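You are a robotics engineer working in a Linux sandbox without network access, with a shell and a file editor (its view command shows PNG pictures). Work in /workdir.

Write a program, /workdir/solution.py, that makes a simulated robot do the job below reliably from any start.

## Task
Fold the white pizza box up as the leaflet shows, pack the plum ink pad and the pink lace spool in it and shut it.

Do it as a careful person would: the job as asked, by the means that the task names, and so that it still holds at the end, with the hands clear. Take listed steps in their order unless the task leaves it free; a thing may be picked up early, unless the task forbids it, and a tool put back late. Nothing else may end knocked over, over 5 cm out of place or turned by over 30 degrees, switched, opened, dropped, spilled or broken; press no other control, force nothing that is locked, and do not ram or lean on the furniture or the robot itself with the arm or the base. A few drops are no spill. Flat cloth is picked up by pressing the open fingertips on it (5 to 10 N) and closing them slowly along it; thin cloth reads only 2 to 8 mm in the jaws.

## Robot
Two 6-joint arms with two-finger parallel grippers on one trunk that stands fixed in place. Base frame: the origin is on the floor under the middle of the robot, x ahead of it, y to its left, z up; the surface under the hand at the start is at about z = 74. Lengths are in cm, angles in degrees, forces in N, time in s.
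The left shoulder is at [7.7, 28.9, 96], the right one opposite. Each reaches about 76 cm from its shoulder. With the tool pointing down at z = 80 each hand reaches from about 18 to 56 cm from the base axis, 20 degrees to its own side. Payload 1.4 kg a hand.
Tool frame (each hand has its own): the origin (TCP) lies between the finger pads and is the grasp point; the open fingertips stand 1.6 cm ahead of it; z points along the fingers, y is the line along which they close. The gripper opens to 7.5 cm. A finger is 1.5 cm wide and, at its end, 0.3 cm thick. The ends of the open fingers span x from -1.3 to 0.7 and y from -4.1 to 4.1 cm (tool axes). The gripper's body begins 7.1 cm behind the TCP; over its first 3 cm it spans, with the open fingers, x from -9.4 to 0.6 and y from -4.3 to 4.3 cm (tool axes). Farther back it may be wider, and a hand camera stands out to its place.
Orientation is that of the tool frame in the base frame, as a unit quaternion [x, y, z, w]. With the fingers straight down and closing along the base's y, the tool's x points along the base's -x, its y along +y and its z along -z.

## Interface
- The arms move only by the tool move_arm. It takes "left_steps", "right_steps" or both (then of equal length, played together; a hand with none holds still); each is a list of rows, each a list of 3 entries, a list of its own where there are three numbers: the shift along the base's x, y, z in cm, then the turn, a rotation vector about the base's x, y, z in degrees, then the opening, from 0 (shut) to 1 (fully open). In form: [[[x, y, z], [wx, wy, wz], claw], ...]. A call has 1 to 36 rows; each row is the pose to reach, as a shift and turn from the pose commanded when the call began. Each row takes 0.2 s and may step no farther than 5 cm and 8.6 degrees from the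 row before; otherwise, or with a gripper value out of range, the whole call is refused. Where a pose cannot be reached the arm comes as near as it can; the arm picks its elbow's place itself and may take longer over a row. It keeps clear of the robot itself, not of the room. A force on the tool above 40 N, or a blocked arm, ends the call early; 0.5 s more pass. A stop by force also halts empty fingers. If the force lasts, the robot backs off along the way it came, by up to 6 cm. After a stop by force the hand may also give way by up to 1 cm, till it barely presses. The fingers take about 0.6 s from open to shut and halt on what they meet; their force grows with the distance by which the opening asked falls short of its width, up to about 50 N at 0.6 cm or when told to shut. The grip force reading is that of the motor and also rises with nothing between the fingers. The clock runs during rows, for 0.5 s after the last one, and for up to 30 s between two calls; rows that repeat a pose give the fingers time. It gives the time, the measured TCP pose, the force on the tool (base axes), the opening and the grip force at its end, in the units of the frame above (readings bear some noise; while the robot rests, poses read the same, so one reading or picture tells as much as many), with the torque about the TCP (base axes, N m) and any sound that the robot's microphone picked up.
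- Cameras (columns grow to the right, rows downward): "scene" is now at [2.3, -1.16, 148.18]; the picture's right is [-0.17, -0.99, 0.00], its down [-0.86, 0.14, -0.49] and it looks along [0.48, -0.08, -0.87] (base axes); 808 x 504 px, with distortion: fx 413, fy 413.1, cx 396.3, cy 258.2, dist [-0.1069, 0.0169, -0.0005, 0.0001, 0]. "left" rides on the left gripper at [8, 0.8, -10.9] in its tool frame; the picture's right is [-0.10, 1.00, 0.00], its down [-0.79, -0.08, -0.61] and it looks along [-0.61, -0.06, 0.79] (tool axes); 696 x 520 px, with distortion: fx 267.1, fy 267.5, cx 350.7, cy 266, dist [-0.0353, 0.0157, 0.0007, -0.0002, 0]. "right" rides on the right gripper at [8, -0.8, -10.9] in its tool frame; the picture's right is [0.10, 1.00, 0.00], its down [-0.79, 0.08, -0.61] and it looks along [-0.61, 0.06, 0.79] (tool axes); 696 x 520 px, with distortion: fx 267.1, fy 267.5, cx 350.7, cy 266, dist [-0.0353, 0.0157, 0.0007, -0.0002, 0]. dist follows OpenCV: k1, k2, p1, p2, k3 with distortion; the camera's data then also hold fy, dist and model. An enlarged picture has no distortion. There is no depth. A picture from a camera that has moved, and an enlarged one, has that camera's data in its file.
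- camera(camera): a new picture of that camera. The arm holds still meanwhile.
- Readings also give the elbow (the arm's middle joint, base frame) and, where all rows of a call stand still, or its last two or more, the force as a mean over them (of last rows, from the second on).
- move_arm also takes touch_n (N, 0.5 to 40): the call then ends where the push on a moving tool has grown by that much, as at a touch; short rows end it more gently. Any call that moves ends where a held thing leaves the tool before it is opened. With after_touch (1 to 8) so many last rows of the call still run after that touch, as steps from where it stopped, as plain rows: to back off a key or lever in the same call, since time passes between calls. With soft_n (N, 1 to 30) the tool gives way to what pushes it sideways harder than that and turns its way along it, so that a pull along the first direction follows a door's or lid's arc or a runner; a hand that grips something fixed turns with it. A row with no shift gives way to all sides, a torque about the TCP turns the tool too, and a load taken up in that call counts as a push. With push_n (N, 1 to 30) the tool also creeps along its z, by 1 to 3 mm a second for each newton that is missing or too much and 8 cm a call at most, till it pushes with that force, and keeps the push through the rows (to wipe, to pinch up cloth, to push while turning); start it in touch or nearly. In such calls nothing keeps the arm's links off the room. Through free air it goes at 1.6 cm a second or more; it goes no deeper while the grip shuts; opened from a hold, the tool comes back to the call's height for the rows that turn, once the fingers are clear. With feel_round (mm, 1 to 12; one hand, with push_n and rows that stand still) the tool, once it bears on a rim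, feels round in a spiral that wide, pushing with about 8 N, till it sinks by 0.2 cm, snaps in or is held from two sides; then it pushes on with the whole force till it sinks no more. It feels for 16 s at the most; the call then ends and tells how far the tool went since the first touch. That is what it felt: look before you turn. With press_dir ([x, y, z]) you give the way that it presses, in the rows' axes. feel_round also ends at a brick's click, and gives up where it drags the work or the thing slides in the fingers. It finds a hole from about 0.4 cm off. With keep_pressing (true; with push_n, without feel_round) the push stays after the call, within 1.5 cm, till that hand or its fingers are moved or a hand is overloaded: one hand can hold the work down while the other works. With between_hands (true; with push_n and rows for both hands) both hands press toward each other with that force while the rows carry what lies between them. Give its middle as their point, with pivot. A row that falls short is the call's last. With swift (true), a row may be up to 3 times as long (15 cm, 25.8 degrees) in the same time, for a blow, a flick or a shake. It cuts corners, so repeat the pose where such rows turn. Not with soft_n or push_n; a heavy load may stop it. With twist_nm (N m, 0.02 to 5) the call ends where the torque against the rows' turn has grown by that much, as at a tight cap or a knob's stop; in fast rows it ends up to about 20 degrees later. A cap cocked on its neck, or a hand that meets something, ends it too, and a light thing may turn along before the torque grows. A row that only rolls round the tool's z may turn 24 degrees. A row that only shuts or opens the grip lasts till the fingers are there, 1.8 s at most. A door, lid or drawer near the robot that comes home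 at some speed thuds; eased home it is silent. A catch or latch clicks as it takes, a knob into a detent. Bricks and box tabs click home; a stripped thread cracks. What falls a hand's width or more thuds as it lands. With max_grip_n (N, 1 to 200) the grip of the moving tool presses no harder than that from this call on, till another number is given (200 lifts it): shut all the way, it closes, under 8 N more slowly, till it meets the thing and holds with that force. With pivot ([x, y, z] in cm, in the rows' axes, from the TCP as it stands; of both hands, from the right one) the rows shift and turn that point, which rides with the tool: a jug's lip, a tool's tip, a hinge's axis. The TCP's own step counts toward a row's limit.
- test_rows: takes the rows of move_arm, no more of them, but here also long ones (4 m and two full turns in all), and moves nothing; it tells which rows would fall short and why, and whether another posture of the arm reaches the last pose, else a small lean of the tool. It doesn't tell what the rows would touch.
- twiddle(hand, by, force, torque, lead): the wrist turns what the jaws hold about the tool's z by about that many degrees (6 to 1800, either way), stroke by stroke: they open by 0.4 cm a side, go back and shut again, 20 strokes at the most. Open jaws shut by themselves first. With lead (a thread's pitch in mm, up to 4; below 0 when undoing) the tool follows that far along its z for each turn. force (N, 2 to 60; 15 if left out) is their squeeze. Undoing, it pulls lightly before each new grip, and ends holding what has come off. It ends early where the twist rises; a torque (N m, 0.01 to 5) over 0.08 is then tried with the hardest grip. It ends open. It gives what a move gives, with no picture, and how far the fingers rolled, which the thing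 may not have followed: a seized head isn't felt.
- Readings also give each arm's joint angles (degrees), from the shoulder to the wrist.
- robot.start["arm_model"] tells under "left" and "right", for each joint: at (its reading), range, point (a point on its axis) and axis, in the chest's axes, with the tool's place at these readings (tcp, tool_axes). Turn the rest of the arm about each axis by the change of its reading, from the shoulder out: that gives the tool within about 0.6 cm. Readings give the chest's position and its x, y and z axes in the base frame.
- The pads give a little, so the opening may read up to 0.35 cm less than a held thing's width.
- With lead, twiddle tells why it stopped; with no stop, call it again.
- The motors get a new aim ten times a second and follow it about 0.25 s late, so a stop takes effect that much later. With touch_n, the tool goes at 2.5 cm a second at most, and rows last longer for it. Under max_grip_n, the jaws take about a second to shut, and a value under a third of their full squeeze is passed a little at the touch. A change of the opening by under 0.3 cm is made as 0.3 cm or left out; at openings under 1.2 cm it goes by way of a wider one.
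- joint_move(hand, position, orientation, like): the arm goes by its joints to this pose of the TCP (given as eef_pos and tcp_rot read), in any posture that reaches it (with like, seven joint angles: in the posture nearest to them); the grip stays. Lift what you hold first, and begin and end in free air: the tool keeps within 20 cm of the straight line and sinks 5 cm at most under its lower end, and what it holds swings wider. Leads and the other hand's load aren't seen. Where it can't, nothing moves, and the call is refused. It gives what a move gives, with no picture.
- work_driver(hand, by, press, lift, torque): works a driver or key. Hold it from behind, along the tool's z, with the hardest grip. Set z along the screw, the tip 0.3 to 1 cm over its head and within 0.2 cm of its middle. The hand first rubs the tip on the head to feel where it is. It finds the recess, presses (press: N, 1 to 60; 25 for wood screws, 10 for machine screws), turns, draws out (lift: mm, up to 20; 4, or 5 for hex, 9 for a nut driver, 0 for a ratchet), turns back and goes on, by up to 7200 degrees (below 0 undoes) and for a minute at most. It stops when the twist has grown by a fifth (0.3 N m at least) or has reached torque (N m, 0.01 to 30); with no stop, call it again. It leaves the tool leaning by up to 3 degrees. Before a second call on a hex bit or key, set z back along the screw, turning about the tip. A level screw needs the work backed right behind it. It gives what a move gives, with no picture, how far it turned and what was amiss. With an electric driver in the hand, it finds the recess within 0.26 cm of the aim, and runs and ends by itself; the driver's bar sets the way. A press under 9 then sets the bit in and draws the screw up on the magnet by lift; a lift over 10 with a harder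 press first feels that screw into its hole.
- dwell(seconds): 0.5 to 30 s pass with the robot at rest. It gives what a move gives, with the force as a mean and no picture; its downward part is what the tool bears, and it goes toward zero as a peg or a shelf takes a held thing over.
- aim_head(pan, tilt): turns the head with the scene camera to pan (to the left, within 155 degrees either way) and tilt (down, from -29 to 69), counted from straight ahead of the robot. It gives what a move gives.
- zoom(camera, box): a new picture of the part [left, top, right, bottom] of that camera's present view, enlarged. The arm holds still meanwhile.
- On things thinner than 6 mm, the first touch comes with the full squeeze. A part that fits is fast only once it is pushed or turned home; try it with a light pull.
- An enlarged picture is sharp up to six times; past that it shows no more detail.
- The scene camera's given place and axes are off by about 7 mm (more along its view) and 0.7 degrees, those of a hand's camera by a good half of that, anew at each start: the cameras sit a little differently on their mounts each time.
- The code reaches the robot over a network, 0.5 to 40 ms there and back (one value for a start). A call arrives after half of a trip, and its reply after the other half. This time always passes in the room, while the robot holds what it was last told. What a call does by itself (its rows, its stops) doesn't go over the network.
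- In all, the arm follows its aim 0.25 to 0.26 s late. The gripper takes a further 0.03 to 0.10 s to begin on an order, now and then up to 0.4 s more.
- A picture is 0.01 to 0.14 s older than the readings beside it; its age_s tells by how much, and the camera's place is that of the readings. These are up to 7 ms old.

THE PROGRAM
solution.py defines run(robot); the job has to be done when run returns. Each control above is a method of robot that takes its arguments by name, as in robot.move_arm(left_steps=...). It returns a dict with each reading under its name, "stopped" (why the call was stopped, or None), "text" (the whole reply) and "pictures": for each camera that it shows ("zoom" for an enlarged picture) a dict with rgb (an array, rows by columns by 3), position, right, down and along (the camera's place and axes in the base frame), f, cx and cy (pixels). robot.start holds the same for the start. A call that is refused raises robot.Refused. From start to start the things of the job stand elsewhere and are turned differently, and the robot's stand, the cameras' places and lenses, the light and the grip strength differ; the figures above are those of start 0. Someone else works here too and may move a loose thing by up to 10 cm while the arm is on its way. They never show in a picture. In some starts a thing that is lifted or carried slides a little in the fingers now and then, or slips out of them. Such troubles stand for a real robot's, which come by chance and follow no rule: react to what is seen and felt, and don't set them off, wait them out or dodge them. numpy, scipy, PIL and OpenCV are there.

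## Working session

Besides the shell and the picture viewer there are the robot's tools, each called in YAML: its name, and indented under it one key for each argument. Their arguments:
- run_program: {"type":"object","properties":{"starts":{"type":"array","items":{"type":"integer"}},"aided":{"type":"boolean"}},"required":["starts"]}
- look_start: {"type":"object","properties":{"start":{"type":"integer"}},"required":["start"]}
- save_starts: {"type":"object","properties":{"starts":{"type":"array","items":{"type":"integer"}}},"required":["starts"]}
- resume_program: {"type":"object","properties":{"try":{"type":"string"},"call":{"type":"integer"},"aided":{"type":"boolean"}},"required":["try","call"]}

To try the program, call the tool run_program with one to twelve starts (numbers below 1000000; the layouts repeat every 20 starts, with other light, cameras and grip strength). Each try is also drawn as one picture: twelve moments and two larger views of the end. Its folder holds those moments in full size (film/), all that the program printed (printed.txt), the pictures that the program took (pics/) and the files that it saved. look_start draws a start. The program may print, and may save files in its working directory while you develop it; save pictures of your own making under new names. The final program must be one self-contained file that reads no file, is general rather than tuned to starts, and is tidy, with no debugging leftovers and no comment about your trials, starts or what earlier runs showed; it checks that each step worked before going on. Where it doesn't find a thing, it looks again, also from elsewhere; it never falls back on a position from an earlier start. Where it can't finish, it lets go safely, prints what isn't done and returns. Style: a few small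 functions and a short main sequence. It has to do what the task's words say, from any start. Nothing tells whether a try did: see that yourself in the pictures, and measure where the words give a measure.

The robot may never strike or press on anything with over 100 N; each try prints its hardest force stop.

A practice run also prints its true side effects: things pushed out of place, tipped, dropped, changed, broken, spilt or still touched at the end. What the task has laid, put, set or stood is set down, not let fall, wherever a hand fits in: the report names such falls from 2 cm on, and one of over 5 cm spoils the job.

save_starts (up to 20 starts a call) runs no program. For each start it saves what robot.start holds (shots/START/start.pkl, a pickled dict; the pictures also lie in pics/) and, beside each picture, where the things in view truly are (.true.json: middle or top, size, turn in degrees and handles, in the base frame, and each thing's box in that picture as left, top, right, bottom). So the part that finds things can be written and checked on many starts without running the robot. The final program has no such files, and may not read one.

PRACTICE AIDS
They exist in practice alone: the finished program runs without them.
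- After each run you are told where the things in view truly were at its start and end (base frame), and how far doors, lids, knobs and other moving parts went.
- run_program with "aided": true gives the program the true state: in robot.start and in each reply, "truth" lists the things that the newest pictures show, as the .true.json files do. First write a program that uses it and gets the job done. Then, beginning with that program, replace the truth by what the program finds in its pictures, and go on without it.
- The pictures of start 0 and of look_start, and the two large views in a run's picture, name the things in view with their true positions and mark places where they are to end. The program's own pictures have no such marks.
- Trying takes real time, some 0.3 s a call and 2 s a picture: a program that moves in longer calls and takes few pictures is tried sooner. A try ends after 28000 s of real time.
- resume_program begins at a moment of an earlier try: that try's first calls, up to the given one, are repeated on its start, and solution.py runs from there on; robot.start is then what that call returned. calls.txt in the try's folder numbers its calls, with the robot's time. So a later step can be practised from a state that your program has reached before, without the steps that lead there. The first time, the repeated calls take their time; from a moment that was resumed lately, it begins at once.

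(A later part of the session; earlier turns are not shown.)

View /tmp/a.png

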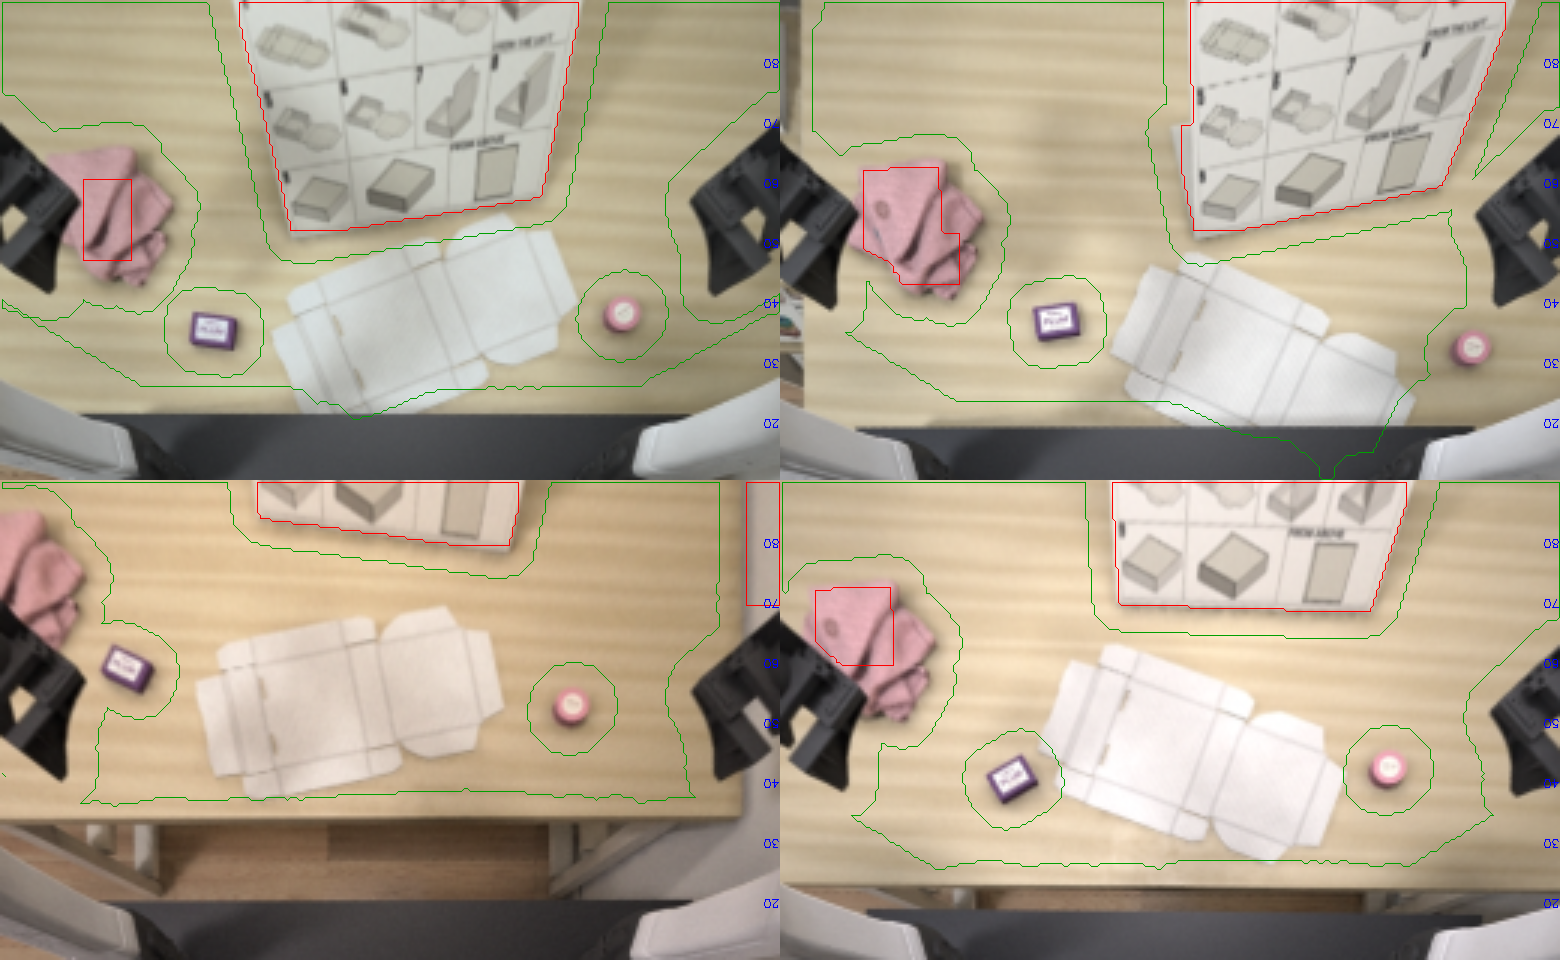

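```bash
cd /workdir && wc -l src/*.py dev/*.py && ls
```

```text
   246 src/a_geometry.py
   260 src/b_seeing.py
   244 src/c_cell.py
    73 src/d_survey.py
   351 src/e_folding.py
   110 src/f_packing.py
    62 src/g_main.py
    10 dev/b.py
    38 dev/boxm.py
   159 dev/cal.py
    45 dev/chk.py
    74 dev/debug.py
    27 dev/e1.py
    19 dev/e10.py
     7 dev/e11.py
    11 dev/e12.py
    22 dev/e13.py
    28 dev/e14.py
    25 dev/e15.py
    31 dev/e16.py
    25 dev/e17.py
    17 dev/e18.py
    32 dev/e19.py
    26 dev/e2.py
    18 dev/e20.py
     5 dev/e21.py
    20 dev/e22.py
    19 dev/e23.py
    21 dev/e24.py
    29 dev/e25.py
    14 dev/e26.py
     9 dev/e27.py
    26 dev/e28.py
    10 dev/e29.py
    21 dev/e3.py
    18 dev/e30.py
     9 dev/e31.py
    21 dev/e32.py
     8 dev/e33.py
    24 dev/e34.py
    16 dev/e35.py
    15 dev/e36.py
    11 dev/e37.py
    13 dev/e38.py
    25 dev/e39.py
    16 dev/e4.py
    14 dev/e40.py
    12 dev/e41.py
     3 dev/e42.py
     7 dev/e43.py
    16 dev/e5.py
    21 dev/e6.py
    23 dev/e7.py
    25 dev/e8.py
    24 dev/e9.py
    17 dev/errm.py
    62 dev/flatfit.py
    30 dev/fmap.py
    45 dev/g3.py
    46 dev/kin.py
     7 dev/last.py
    31 dev/load.py
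    53 dev/mk.py
    64 dev/mot.py
    42 dev/reach.py
   163 dev/rig.py
   322 dev/steps.py
    22 dev/viz.py
     2 dev/wd.py
     8 dev/x1.py
  3369 total
dev
pics
runs
shots
solution.py
src
start0
```

```bash
cd /workdir && cat src/a_geometry.py src/b_seeing.py
```

```text
"""Folds a flat pizza box blank, packs an ink pad and a lace spool in it and shuts it.

Lengths are in cm, angles in degrees, forces in N. The box frame has its origin under the middle
of the box's floor, u away from the robot, v toward the front wall (the robot's left) and w up.
"""
import copy
import math
import re
from collections import namedtuple
from contextlib import suppress
from functools import partial

import cv2
import numpy as np
from scipy.ndimage import map_coordinates
from scipy.optimize import least_squares
from scipy.spatial.transform import Rotation

TABLE = 74.0
CARD = 0.28
X, Y, UP = np.eye(3)


class Unfinished(Exception):
    """A step of the job cannot be done."""


# ---------------------------------------------------------------- geometry

def cs(angle):
    return math.cos(math.radians(angle)), math.sin(math.radians(angle))


def unit(vector):
    return np.asarray(vector, float) / np.linalg.norm(vector)


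def turn(vector):
    """Rotation matrix of a rotation vector in degrees."""
    return cv2.Rodrigues(np.radians(np.asarray(vector, float)))[0]


def turn_of(R):
    skew = np.array([R[2, 1] - R[1, 2], R[0, 2] - R[2, 0], R[1, 0] - R[0, 1]]) / 2
    sine = math.hypot(*skew)
    return skew * math.degrees(math.atan2(sine, (np.trace(R) - 1) / 2)) / max(sine, 1e-12)


def box_at(x, y, yaw):
    """The box frame of a box that lies at this place on the table."""
    return np.array([x, y, TABLE]), turn(yaw * UP)


def place_of(box):
    return np.array([box[0][0], box[0][1], math.degrees(math.atan2(box[1][1, 0], box[1][0, 0]))])


def cut_pattern():
    """The blank's panels: name -> (parent, point on the crease, crease axis, outline lying flat)."""
    def mirrored(half):
        return half + [(-u, v) for u, v in half[::-1]]

    panels = {
        "floor": (None, (0, 0), X, mirrored([(8.65, -7.9), (8.65, 7.9)])),
        "front": ("floor", (0, 7.9), X, mirrored([(8.75, 7.9), (8.75, 12.72)])),
        "top": ("front", (0, 12.72), X, mirrored([(8.38, 12.72), (8.35, 13.4)])),
        "inner": ("top", (0, 13.4), X, mirrored([(8.35, 13.4), (8.08, 17.95), (6.5, 17.95), (6.3, 18.25),
                                                 (3.2, 18.25), (3.0, 17.95)])),
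        "back": ("floor", (0, -7.9), -X, mirrored([(8.65, -12.7), (8.65, -7.9)])),
        "lid": ("back", (0, -12.7), -X, mirrored([(8.22, -27.47), (8.22, -12.7)])),
        "flap": ("lid", (0, -27.5), -X, mirrored([(6.55, -31.38), (7.7, -27.5)])),
    }
    wall = [(8.65, -7.58), (13.45, -7.58), (13.45, 7.58), (8.65, 7.58)]
    front_ear = [(8.95, 7.58), (13.25, 7.58), (13.25, 11.6), (12.3, 13.53), (8.95, 13.53)]
    back_ear = [(8.95, -13.03), (12.27, -13.03), (13.25, -11.1), (13.25, -7.58), (8.95, -7.58)]
    wing = [(8.22, -26.62), (12.15, -25.2), (12.15, -17.6), (11.0, -15.4), (9.8, -14.0), (8.9, -13.4), (8.22, -13.3)]
    for s, side in SIDE.items():
        for name, parent, point, axis, outline in (
                (side, "floor", (s * 8.65, 0), -s * Y, wall),
                (side + " front ear", side, (0, 7.58), X, front_ear),
                (side + " back ear", side, (0, -7.58), -X, back_ear),
                (side + " wing", "lid", (s * 8.2, 0), -s * Y, wing)):
            panels[name] = (parent, point, axis, [(s * u, v) for u, v in outline][::s])
    return panels


SIDE = {1: "far", -1: "near"}
PANELS = cut_pattern()


def folded(angles):
    """Rotation and shift that take each flat panel to its place in the box frame."""
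    placed = {None: (np.eye(3), CARD / 2 * UP)}
    for name, (parent, point, axis, _) in PANELS.items():
        R, p = turn(axis * angles.get(name, 0.0)), np.array([*point, 0.0])
        placed[name] = (placed[parent][0] @ R, placed[parent][0] @ (p - R @ p) + placed[parent][1])
    del placed[None]
    return placed


def corners(box, angles):
    points = [np.array(PANELS[name][3]) @ R[:, :2].T + t for name, (R, t) in folded(angles).items()]
    return np.vstack(points) @ box[1].T + box[0]


# ---------------------------------------------------------------- the arms

HANDS = ("left", "right")
SIGN = {"left": 1, "right": -1}
OTHER = {"left": "right", "right": "left"}
DOWN = np.diag([-1.0, 1.0, -1.0])
LIMITS = np.array([[-148, 173], [-88, 118], [22, 169], [-88, 88], [2, 178], [-118, 118]], float)
WRIST_TO_TCP = np.array([4.4, 0.0, 16.63])
TIP = np.array([0.62, 0.0, 1.52])
SERVO = np.array([330, 345, 360, 14, 12, 10])        # N m / rad; this give shows in the readings
FLEX = np.array([1600, 2100, 1100, 105, 115, 100])   # N m / rad; this give does not
OPEN = 7.5

# Spheres (frame, x, y, z, radius); the frames are the tool's, the wrist's and the forearm's.
ARM_SPHERES = np.array([
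    [0, -0.6, 1.3, 2.7, 1.1], [0, -4.7, -2.8, -3.3, 0.7], [0, -8.0, 5.5, -6.4, 0.8], [0, -7.8, -3.2, -8.3, 1.6],
    [0, -3.0, 3.5, -6.5, 0.8], [0, -1.3, -3.0, -6.2, 0.2], [0, 9.0, 0.9, -11.5, 0.9], [0, -3.6, -1.8, -13.6, 1.8],
    [1, 7.7, 3.4, -1.7, 0.6], [1, 0.2, 0.2, 0.0, 4.3], [1, 5.0, 0.2, 0.6, 4.4], [2, 0.6, 2.4, 0.4, 3.6],
    [2, 0.1, -1.2, -1.1, 4.5], [2, -4.9, 0.4, -1.8, 4.2], [2, -13.5, 0.2, -1.2, 3.9]])
HAND_SPHERES = np.array([
    [0, -0.6, 0.4, -0.4, 2.1], [0, 0.2, -1.3, -3.5, 1.2], [0, -7.3, -0.2, -5.6, 3.0], [0, -7.8, -2.7, -8.1, 2.3],
    [0, -0.7, 3.3, -7.0, 1.8], [0, 0.1, -3.0, -6.7, 1.3], [0, 8.7, 0.8, -12.0, 2.0], [0, -4.4, -0.2, -11.5, 3.3],
    [0, -5.1, 0.1, -14.9, 3.6], [1, 0.1, -0.3, 0.6, 4.0], [2, 0.0, 0.0, 0.0, 4.0]])
FINGER_SPHERES = np.array([[0, 0, 0, 1.0, 0.5], [0, -1.2, 0.3, -1.5, 1.3], [0, -1, 0.9, -4.5, 1.6], [0, -7, 0.9, -4.5, 1.6]])
TRUNK_CORNER = np.array([15.8, 85.6])                # x and z of the trunk's front top edge

Links = namedtuple("Links", "p R frames points axes")


def links(hand, q):
    """Forward kinematics."""
    s = SIGN[hand]
    foot, base = np.array([6, 30 * s, 96.0]), turn(-s * q[0] * UP)
    fore, pitch = base @ turn((q[1] + q[2] - 90) * Y), base @ turn((q[1] + q[2] + q[3] - 180) * Y)
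    shoulder = foot + 2 * base[:, 0]
    elbow = shoulder + base @ turn(q[1] * Y) @ [0, 0, 26.4]
    knuckle = elbow + fore @ [24.5, 0, 6.0]
    wrist = knuckle - 7.4 * pitch[:, 2]
    yawed = pitch @ turn(s * (q[4] - 90) * X)
    R = yawed @ turn(s * q[5] * UP) @ DOWN
    p = wrist + R @ WRIST_TO_TCP
    return Links(p, R, ((p, R), (wrist, pitch), (knuckle, fore)), (foot, shoulder, elbow, knuckle, wrist, wrist),
                 (-s * UP, base[:, 1], base[:, 1], base[:, 1], s * pitch[:, 0], s * yawed[:, 2]))


def joints(hand, p, R):
    """Inverse kinematics; beyond its reach the arm is stretched out."""
    s = SIGN[hand]
    w = p - R @ WRIST_TO_TCP - [6, 30 * s, 96]
    heading = math.degrees(math.atan2(w[1], w[0]))
    M = turn(-heading * UP) @ R @ DOWN
    pitch = math.atan2(M[0, 2], M[2, 2])
    r, z = math.hypot(w[0], w[1]) - 2 + 7.4 * math.sin(pitch), w[2] + 7.4 * math.cos(pitch)
    upper, lower = 26.4, math.hypot(24.5, 6)
    d = min(max(math.hypot(r, z), 2.0), upper + lower - 1e-6)
    shoulder = math.atan2(r, z) - math.acos((upper**2 + d**2 - lower**2) / (2 * upper * d))
    elbow = math.pi - math.acos((upper**2 + lower**2 - d**2) / (2 * upper * lower)) + math.atan2(6, 24.5)
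    return np.degrees([-s * math.radians(heading), shoulder, elbow, pitch + math.pi - shoulder - elbow,
                       math.pi / 2 - s * math.asin(np.clip(M[1, 2], -1, 1)), s * math.atan2(M[1, 0], M[1, 1])])


def torques(hand, q, tip, force):
    """Joint torques that press the tool's point tip on something with this force."""
    arm = links(hand, q)
    return np.cross(arm.axes, arm.p + arm.R @ tip - np.array(arm.points)) @ force / 100


def spheres(table, frames):
    return np.array([frames[int(row[0])][0] + frames[int(row[0])][1] @ row[1:4] for row in table]), table[:, 4]


def gap_between(a, b):
    return (np.linalg.norm(a[0][:, None] - b[0], axis=2) - a[1][:, None] - b[1]).min()


def attitude(azimuth, lean=0.0, tilt=0.0):
    """Tool pointing down with its camera toward azimuth, leaning that way and tilted sideways."""
    return turn(azimuth * UP) @ turn(tilt * X) @ turn(lean * Y) @ np.diag([1.0, -1.0, -1.0])


def facing(azimuth, lean, tilt, toward):
    """Attitude with the gripper's body tilted toward a direction, and the finger on that side."""
    finger = int(np.sign(attitude(azimuth)[:, 1] @ toward))
    return attitude(azimuth, lean, finger * tilt), finger


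class ArmModel:
    """Where the tool and its camera truly are, for a pose as the motors read it.

    The parameters are the foot's shift (3) and lean (2), the joints' offsets (6) and sag (4)
    and the camera's shift (3) and turn (3) on its mount.
    """
    MEAN = np.r_[np.zeros(11), 0.25, 0.55, 0.9, -0.5, np.zeros(6)]
    SPREAD = np.r_[2, 2, 2, 0.7, 1.2, 2, 2, 2, 4, 3, 3, 0.15, 0.2, 0.2, 0.3, 0.35, 0.35, 0.35, 0.4, 0.4, 0.4]

    def __init__(self, hand):
        self.hand, self.x = hand, self.MEAN.copy()
        self.droop = np.zeros(6)    # by how much the joints come to rest off their command

    def tool(self, q, x=None):
        x = self.x if x is None else x
        wrist = -cs(q[1] + q[2] + q[3] - 180)[1]
        elbow = 0.7 * cs(q[1] + q[2] - 104)[0] + 0.3 * wrist
        sag = x[11:15] * [cs(q[1])[1] + elbow, elbow, wrist, cs(q[4] - 90)[1]]
        arm = links(self.hand, q + x[5:11] + np.r_[0, sag, 0])
        foot, lean = np.array([6, 30 * SIGN[self.hand], 92.0]), turn([x[3], x[4], 0])
        return foot + x[:3] + lean @ (arm.p - foot), lean @ arm.R

    def order(self, way):
        """The pose to command so that the tool truly gets to this way point and presses as asked."""
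        p, R = way.p, way.R
        for _ in range(3):
            got_p, got_R = self.tool(joints(self.hand, p, R))
            p, R = p + way.p - got_p, way.R @ got_R.T @ R
        q = joints(self.hand, p, R)
        give = np.degrees(torques(self.hand, q, way.tip, way.force) * (1 / SERVO + 1 / FLEX)) if way.force.any() else 0
        return links(self.hand, q + give - self.droop)[:2]

    def mounted(self, cam, read, tool, x):
        p, R = read[1].T @ (cam.p - read[0]) + x[15:18], turn(x[18:]) @ read[1].T @ cam.R
        return cam.at(tool[0] + tool[1] @ p, tool[1] @ R)

    def camera(self, cam, read):
        return self.mounted(cam, read, self.tool(joints(self.hand, *read)), self.x)

    def learn(self, fingertips, views):
        """Fits the model to sights of the hand's own fingertips and of the flat blank."""
        def residuals(z):
            x = self.MEAN + z * self.SPREAD
            out = [z]
            for cam, read, points, pixels in fingertips:
                out.append((self.mounted(cam, read, (np.zeros(3), np.eye(3)), x).pixels(points) - pixels).ravel() / 0.5)
            for cam, read, q, seen, centre, weight in views:
                now = self.mounted(cam, read, self.tool(q, x), x)
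                R = now.R @ seen.R.T
                out.append(weight @ np.r_[now.p - centre - R @ (seen.p - centre), turn_of(R)])
            return np.concatenate(out)

        result = least_squares(residuals, (self.x - self.MEAN) / self.SPREAD, loss="soft_l1", f_scale=2.5, max_nfev=8)
        self.x = self.MEAN + result.x * self.SPREAD
        return result.fun[len(self.x):]


# ---------------------------------------------------------------- seeing

class Camera:
    """A picture, with the place and the lens that it was taken through."""

    def __init__(self, picture):
        self.image = cv2.GaussianBlur(picture["rgb"].astype(np.float32), (0, 0), 0.8) + 1
        self.p = np.array(picture["position"], float)
        left, _, right = np.linalg.svd(np.column_stack([picture[axis] for axis in ("right", "down", "along")]))
        self.R = left @ right
        self.f = np.array([picture["f"], picture.get("fy", picture["f"])], float)
        self.c = np.array([picture["cx"], picture["cy"]], float)
        self.dist = np.array(picture.get("dist", np.zeros(5)), float)

    def at(self, p, R):
        other = copy.copy(self)
        other.p, other.R = p, R
        return other

    def nudged(self, x, centre):
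        R = turn(x[3:])
        return self.at(centre + R @ (self.p - centre) + x[:3], R @ self.R)

    def pixels(self, points):
        d = (np.asarray(points) - self.p) @ self.R
        xy = d[..., :2] / np.maximum(d[..., 2:], 0.1)
        r2 = np.minimum((xy**2).sum(-1, keepdims=True), 4.0)
        k1, k2, p1, p2 = self.dist[:4]
        skew = 2 * xy[..., :1] * xy[..., 1:] * [p1, p2] + (r2 + 2 * xy**2) * [p2, p1]
        return self.c + self.f * (xy * (1 + k1 * r2 + k2 * r2**2) + skew)

    def on_level(self, pixels, z):
        K = np.array([[self.f[0], 0, self.c[0]], [0, self.f[1], self.c[1]], [0, 0, 1]])
        xy = cv2.undistortPoints(np.array(pixels, float).reshape(-1, 1, 2), K, self.dist).reshape(-1, 2)
        rays = np.column_stack([xy, np.ones(len(xy))]) @ self.R.T
        return self.p + rays * ((z - self.p[2]) / rays[:, 2:])

    def whiteness(self):
        return 2 * self.image[..., 2] / (self.image[..., 0] + self.image[..., 1])

    def dark(self, share):
        brightness = self.image.max(2)
        return (brightness < share * np.percentile(brightness[::4, ::4], 90)).astype(np.uint8)

    def from_above(self, image):
        """The image laid on the table, in the cells of GRID."""
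        return cv2.remap(image, self.pixels(GRID).astype(np.float32), None, cv2.INTER_LINEAR)


CELL = 0.5
GRID = np.dstack([*np.meshgrid(np.arange(10, 90, CELL), np.arange(-65, 65, CELL), indexing="ij"), np.full((160, 260), TABLE)])


def sample(image, pixels):
    return map_coordinates(image, [pixels[..., 1], pixels[..., 0]], order=1, cval=np.nan)


def fill(canvas, polygons, value):
    for polygon in np.clip(polygons, -2000, 4000):
        cv2.fillPoly(canvas, [np.round(16 * polygon).astype(np.int32)], value, shift=4)
    return canvas


def climb(score, x, directions, steps):
    """Pattern search for the greatest score."""
    best = score(x)
    for step in steps:
        for _ in range(10):
            before = best
            for direction in directions:
                for trial in (x + step * direction, x - step * direction):
                    value = score(trial)
                    if value > best:
                        x, best = trial, value
                        break
            if best == before:
                break
    return x, best


def cut_edges(length, clear):
    """The blank's cut edges in short pieces: panel number, both ends and outward normal of each."""
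    outlines = [np.array(panel[3], np.float32) for panel in PANELS.values()]
    pieces = []
    for number, outline in enumerate(outlines):
        for a, b in zip(outline, np.roll(outline, -1, 0)):
            normal = unit([(b - a)[1], (a - b)[0]])
            stops = np.linspace(a, b, int(np.linalg.norm(b - a) / length) + 1)
            for start, end in zip(stops, stops[1:]):
                beyond = [tuple(map(float, (start + end) / 2 + d * normal)) for d in clear]
                if all(cv2.pointPolygonTest(other, point, False) < 0 for other in outlines for point in beyond):
                    pieces.append((number, [[*start, 0], [*end, 0]], [*normal, 0]))
    return [np.array(column) for column in zip(*pieces)]


CUT_PANEL, CUT_ENDS, CUT_NORMAL = cut_edges(0.9, (0.1, 0.35))
_, RIM_ENDS, RIM_NORMAL = cut_edges(0.5, (0.15, 0.5, 0.9))
FACES = np.array([[(u, v, 0) for u, v in (panel[3] + panel[3][-1:] * 12)[:12]] for panel in PANELS.values()])


def rim_of(box, angles):
    """Points along the card's cut edges."""
    R, t = (np.array(column)[CUT_PANEL] for column in zip(*folded(angles).values()))
    return ((CUT_ENDS[:, :1] @ R.transpose(0, 2, 1))[:, 0] + t) @ box[1].T + box[0]


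def drawn(cam, box, angles, canvas):
    """Marks on the canvas where the camera would see the card's white faces, not its brown edges."""
    cam = cam.at(box[1].T @ (cam.p - box[0]), box[1].T @ cam.R)
    R, t = (np.array(column) for column in zip(*folded(angles).values()))
    half = CARD / 2 * R[:, None, :, 2]
    faces = FACES @ R.transpose(0, 2, 1) + t[:, None]
    fill(canvas, cam.pixels(np.vstack([faces + half, faces - half])), 1)
    ends = CUT_ENDS @ R[CUT_PANEL].transpose(0, 2, 1) + t[CUT_PANEL, None]
    middle, eye = (ends.mean(1) - t[:, None]) @ R, (cam.p - t[:, None]) @ R
    share = middle[..., 2:] / (middle[..., 2:] - eye[..., 2:] + 1e-9)
    hit = (middle + share * (eye - middle))[..., :2]
    covered = (hit > FACES.min(1)[:, None, :2]) & (hit < FACES.max(1)[:, None, :2]) & (share > 0.003) & (share < 1)
    facing_eye = ((eye[CUT_PANEL, 0] - CUT_ENDS[:, 0]) * CUT_NORMAL).sum(1) > 0
    strips = np.hstack([ends + half[CUT_PANEL], (ends - half[CUT_PANEL])[:, ::-1]])
    shown = cam.pixels(strips[facing_eye & ~covered.all(2).any(0)])
    return cv2.fillPoly(canvas, list(np.round(16 * np.clip(shown, -2000, 4000)).astype(np.int32)), 0, shift=4)


def hidden_by_robot(cam, arms):
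    mask = cv2.dilate(cv2.morphologyEx(cam.dark(0.4), cv2.MORPH_OPEN, np.ones((7, 7))), np.ones((7, 7)))
    for arm in arms:
        for point in np.vstack([np.linspace(a, b, 12) for a, b in zip(arm.points[1:4], arm.points[2:5])]):
            depth = (point - cam.p) @ cam.R[:, 2]
            if depth > 10:
                cv2.circle(mask, tuple(map(int, cam.pixels(point))), int(7.5 * cam.f[0] / depth), 1, -1)
    return mask > 0


def card_evidence(cam, hidden):
    """1 where the picture shows white card, -1 where it shows wood or a cut edge, 0 where unknown."""
    whiteness = cam.whiteness()
    near_grey = whiteness[~hidden & (whiteness > 0.7) & (whiteness < 1.15)][::7]
    level = np.percentile(near_grey, (20, 97)).mean()
    for _ in range(4):
        wood, card = np.median(near_grey[near_grey < level]), np.percentile(near_grey[near_grey >= level], 60)
        level = wood + 0.45 * (card - wood)
    return np.where(hidden, 0, np.clip((whiteness - level) / (0.25 * (card - wood)), -1, 1)).astype(np.float32)


def flat_template(yaw, size=150):
    faces = (FACES @ turn(yaw * UP).T)[..., 1::-1]
    return fill(np.zeros((size, size), np.uint8), faces / CELL + size // 2, 1)


def find_blank(evidence):
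    """The place of the flat blank in a view from above, and how well its shape fits there (up to 1)."""
    padded, found = cv2.copyMakeBorder(evidence, 75, 75, 75, 75, cv2.BORDER_CONSTANT, value=0), []
    for yaw in range(-60, 61, 3):
        inside = flat_template(yaw)
        around = cv2.dilate(inside, np.ones((9, 9))) - inside
        template = (inside / inside.sum() - around / around.sum()).astype(np.float32) / 2
        _, best, _, (column, row) = cv2.minMaxLoc(cv2.matchTemplate(padded, template, cv2.TM_CCORR)[:-1, :-1])
        found.append((best, *GRID[row, column, :2], yaw))
    return np.array(max(found)[1:]), max(found)[0]


def fit_box(cam, evidence, backdrop, place, angles, free):
    """Shifts the box and bends its free creases till its drawing agrees best with the picture."""
    def score(x):
        mask = drawn(cam, box_at(*x[:3]), {**angles, **dict(zip(free, x[3:]))}, backdrop.copy())
        return cv2.mean(evidence, mask)[0] * cv2.countNonZero(mask)

    x = np.r_[place, [angles[name] for name in free]]
    axes = np.eye(len(x))
    shifts = [axes[0], axes[1], 4 * axes[2], 4 * axes[2] - 0.45 * axes[0]]
    bends = list(axes[3:]) + [axes[3 + i] - axes[3 + j] for i, a in enumerate(free) for j, b in enumerate(free) if PANELS[b][0] == a]
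    x, _ = climb(score, x, shifts, (2, 0.7, 0.25))
    for _ in range(2):
        for bend in bends:
            trials = x + np.outer(np.arange(-120, 121, 3), bend)
            x = max([x, *(trial for trial in trials if trial[3:].min() > -8 and trial[3:].max() < 125)], key=score)
        x, _ = climb(score, x, shifts + [10 * bend for bend in bends], (0.3, 0.12, 0.05))
    mask = drawn(cam, box_at(*x[:3]), {**angles, **dict(zip(free, x[3:]))}, np.zeros_like(backdrop)) > 0
    return x[:3], dict(zip(free, x[3:])), evidence[mask].sum() / (abs(evidence[mask]).sum() + 1)


def fit_flat(cam, centre, box, reaches, cm, deg):
    """Moves the camera about centre till the flat blank's rim lies on the picture's edges.

    Returns the camera, how firmly the picture holds it, and the number of rim points that fit.
    """
    points, normals = (RIM_ENDS.mean(1) + CARD * UP) @ box[1].T + box[0], RIM_NORMAL @ box[1].T
    dark = cv2.dilate(cam.dark(0.3), np.ones((5, 5))).astype(np.float32)
    x, prior = np.zeros(6), np.repeat([1 / cm, 1 / deg], 3) ** 2
    for reach in reaches:
        now = cam.nudged(x, centre)
        at = now.pixels(points)
        out = (now.pixels(points + 0.05 * np.cross(UP, normals)) - at)[:, ::-1] * [1, -1]
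        out *= np.sign(((now.pixels(points + 0.05 * normals) - at) * out).sum(1))[:, None]
        out /= np.linalg.norm(out, axis=1, keepdims=True) + 1e-9
        line = at[:, None] + out[:, None] * np.arange(-reach, reach + 0.1, 0.25)[:, None]
        image, gap = (250 * cam.whiteness(), 2) if reach > 4 else (cam.image[..., 2], 1)
        step = np.nan_to_num(sample(image, line - gap * out[:, None]) - sample(image, line + gap * out[:, None]))
        step[sample(dark, line) > 0] = 0
        ok = (step.max(1) > 10) & ((points - now.p) @ now.R[:, 2] > 0.45 * np.linalg.norm(points - now.p, axis=1))
        found = line[np.arange(len(points)), step.argmax(1)][ok]

        def miss(y):
            return ((cam.nudged(y, centre).pixels(points[ok]) - found) * out[ok]).sum(1)

        scale = max(0.5, reach / 4)
        for _ in range(4):
            r = miss(x)
            J = np.column_stack([(miss(x + 1e-3 * axis) - r) / 1e-3 for axis in np.eye(6)])
            weight = 1 / (1 + (r / scale) ** 2) / (4 * scale) ** 2
            firmness = J.T @ (J * weight[:, None])
            x = x - np.linalg.solve(firmness + np.diag(prior), J.T @ (weight * r) + prior * x)
    return cam.nudged(x, centre), firmness, int((abs(miss(x)) < 1).sum())


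def finger_corners(cam, read, width):
    """The two fingertips' corners in the tool frame and in the hand camera's picture."""
    points, pixels = TIP + np.outer([-1, 1], (width / 2 + 0.12) * Y), []
    for x, y in (cam.pixels(read[0] + points @ read[1].T) - 20).astype(int):
        grey = cv2.resize(cam.image[y:y + 48, x:x + 40].mean(2), None, fx=6, fy=6, interpolation=cv2.INTER_CUBIC)
        _, labels = cv2.connectedComponents((grey < (np.percentile(grey, 3) + np.median(grey[:40])) / 2).astype(np.uint8))
        rows, columns = np.nonzero(labels == np.bincount(labels[-1], minlength=2)[1:].argmax() + 1)
        if not len(rows):
            return None
        pixels.append([x + (columns[rows < rows.min() + 15].mean() + 0.5) / 6 - 0.5, y + rows.min() / 6 - 0.5])
    return points, np.array(pixels)


Item = namedtuple("Item", "name hand rim height width colour")
PAD = Item("plum ink pad", "left", np.array([(u * 2.4, v * 3.4, 0) for u in (-1, 1) for v in (-1, 1)]), 1.7, 5.0,
           lambda r, g, b: (b > 1.35 * g) & (r > 1.15 * g) & (b > 0.95 * r))
SPOOL = Item("pink lace spool", "right", np.array([(*cs(a), 0) for a in range(0, 360, 20)]) * 2.7, 1.8, 5.4,
             lambda r, g, b: (r > 1.3 * g) & (b > 0.86 * g) & (r > 1.12 * b))


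def find_item(cam, item, near=None, level=TABLE):
    """The place (x, y, yaw) of an item that lies flat, from the patch of its colour; None if unseen."""
    def outline(x):
        rim = item.rim @ turn(x[2] * UP).T + [x[0], x[1], level]
        return cv2.convexHull(cam.pixels(np.vstack([rim, rim + item.height * UP])).astype(np.float32))

    def overlap(x):
        mine = outline(x)
        both = cv2.intersectConvexConvex(mine, patch)[0]
        return both / (cv2.contourArea(mine) + cv2.contourArea(patch) - both + 1e-6)

    mask = (item.colour(*cam.image.transpose(2, 0, 1)) & (cam.image.max(2) > 30)).astype(np.uint8)
    mask = cv2.morphologyEx(cv2.morphologyEx(mask, cv2.MORPH_OPEN, np.ones((2, 2))), cv2.MORPH_CLOSE, np.ones((5, 5)))
    found = [(0.0, None)]
    for contour in cv2.findContours(mask, cv2.RETR_EXTERNAL, cv2.CHAIN_APPROX_SIMPLE)[0]:
        patch = cv2.convexHull(contour).astype(np.float32)
        x, y, _ = cam.on_level(patch.mean(0), level + item.height / 2)[0]
        if cv2.contourArea(patch) > 150 and (near is None or math.dist((x, y), near[:2]) < 14):
            start = max((np.array([x, y, yaw]) for yaw in range(-90, 90, 15)), key=overlap)
            found.append(climb(overlap, start, np.diag([1, 1, 15]), (0.5, 0.2, 0.08, 0.03))[::-1])
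    fit, place = max(found, key=lambda pair: pair[0])
    return place if fit > 0.72 else None
```

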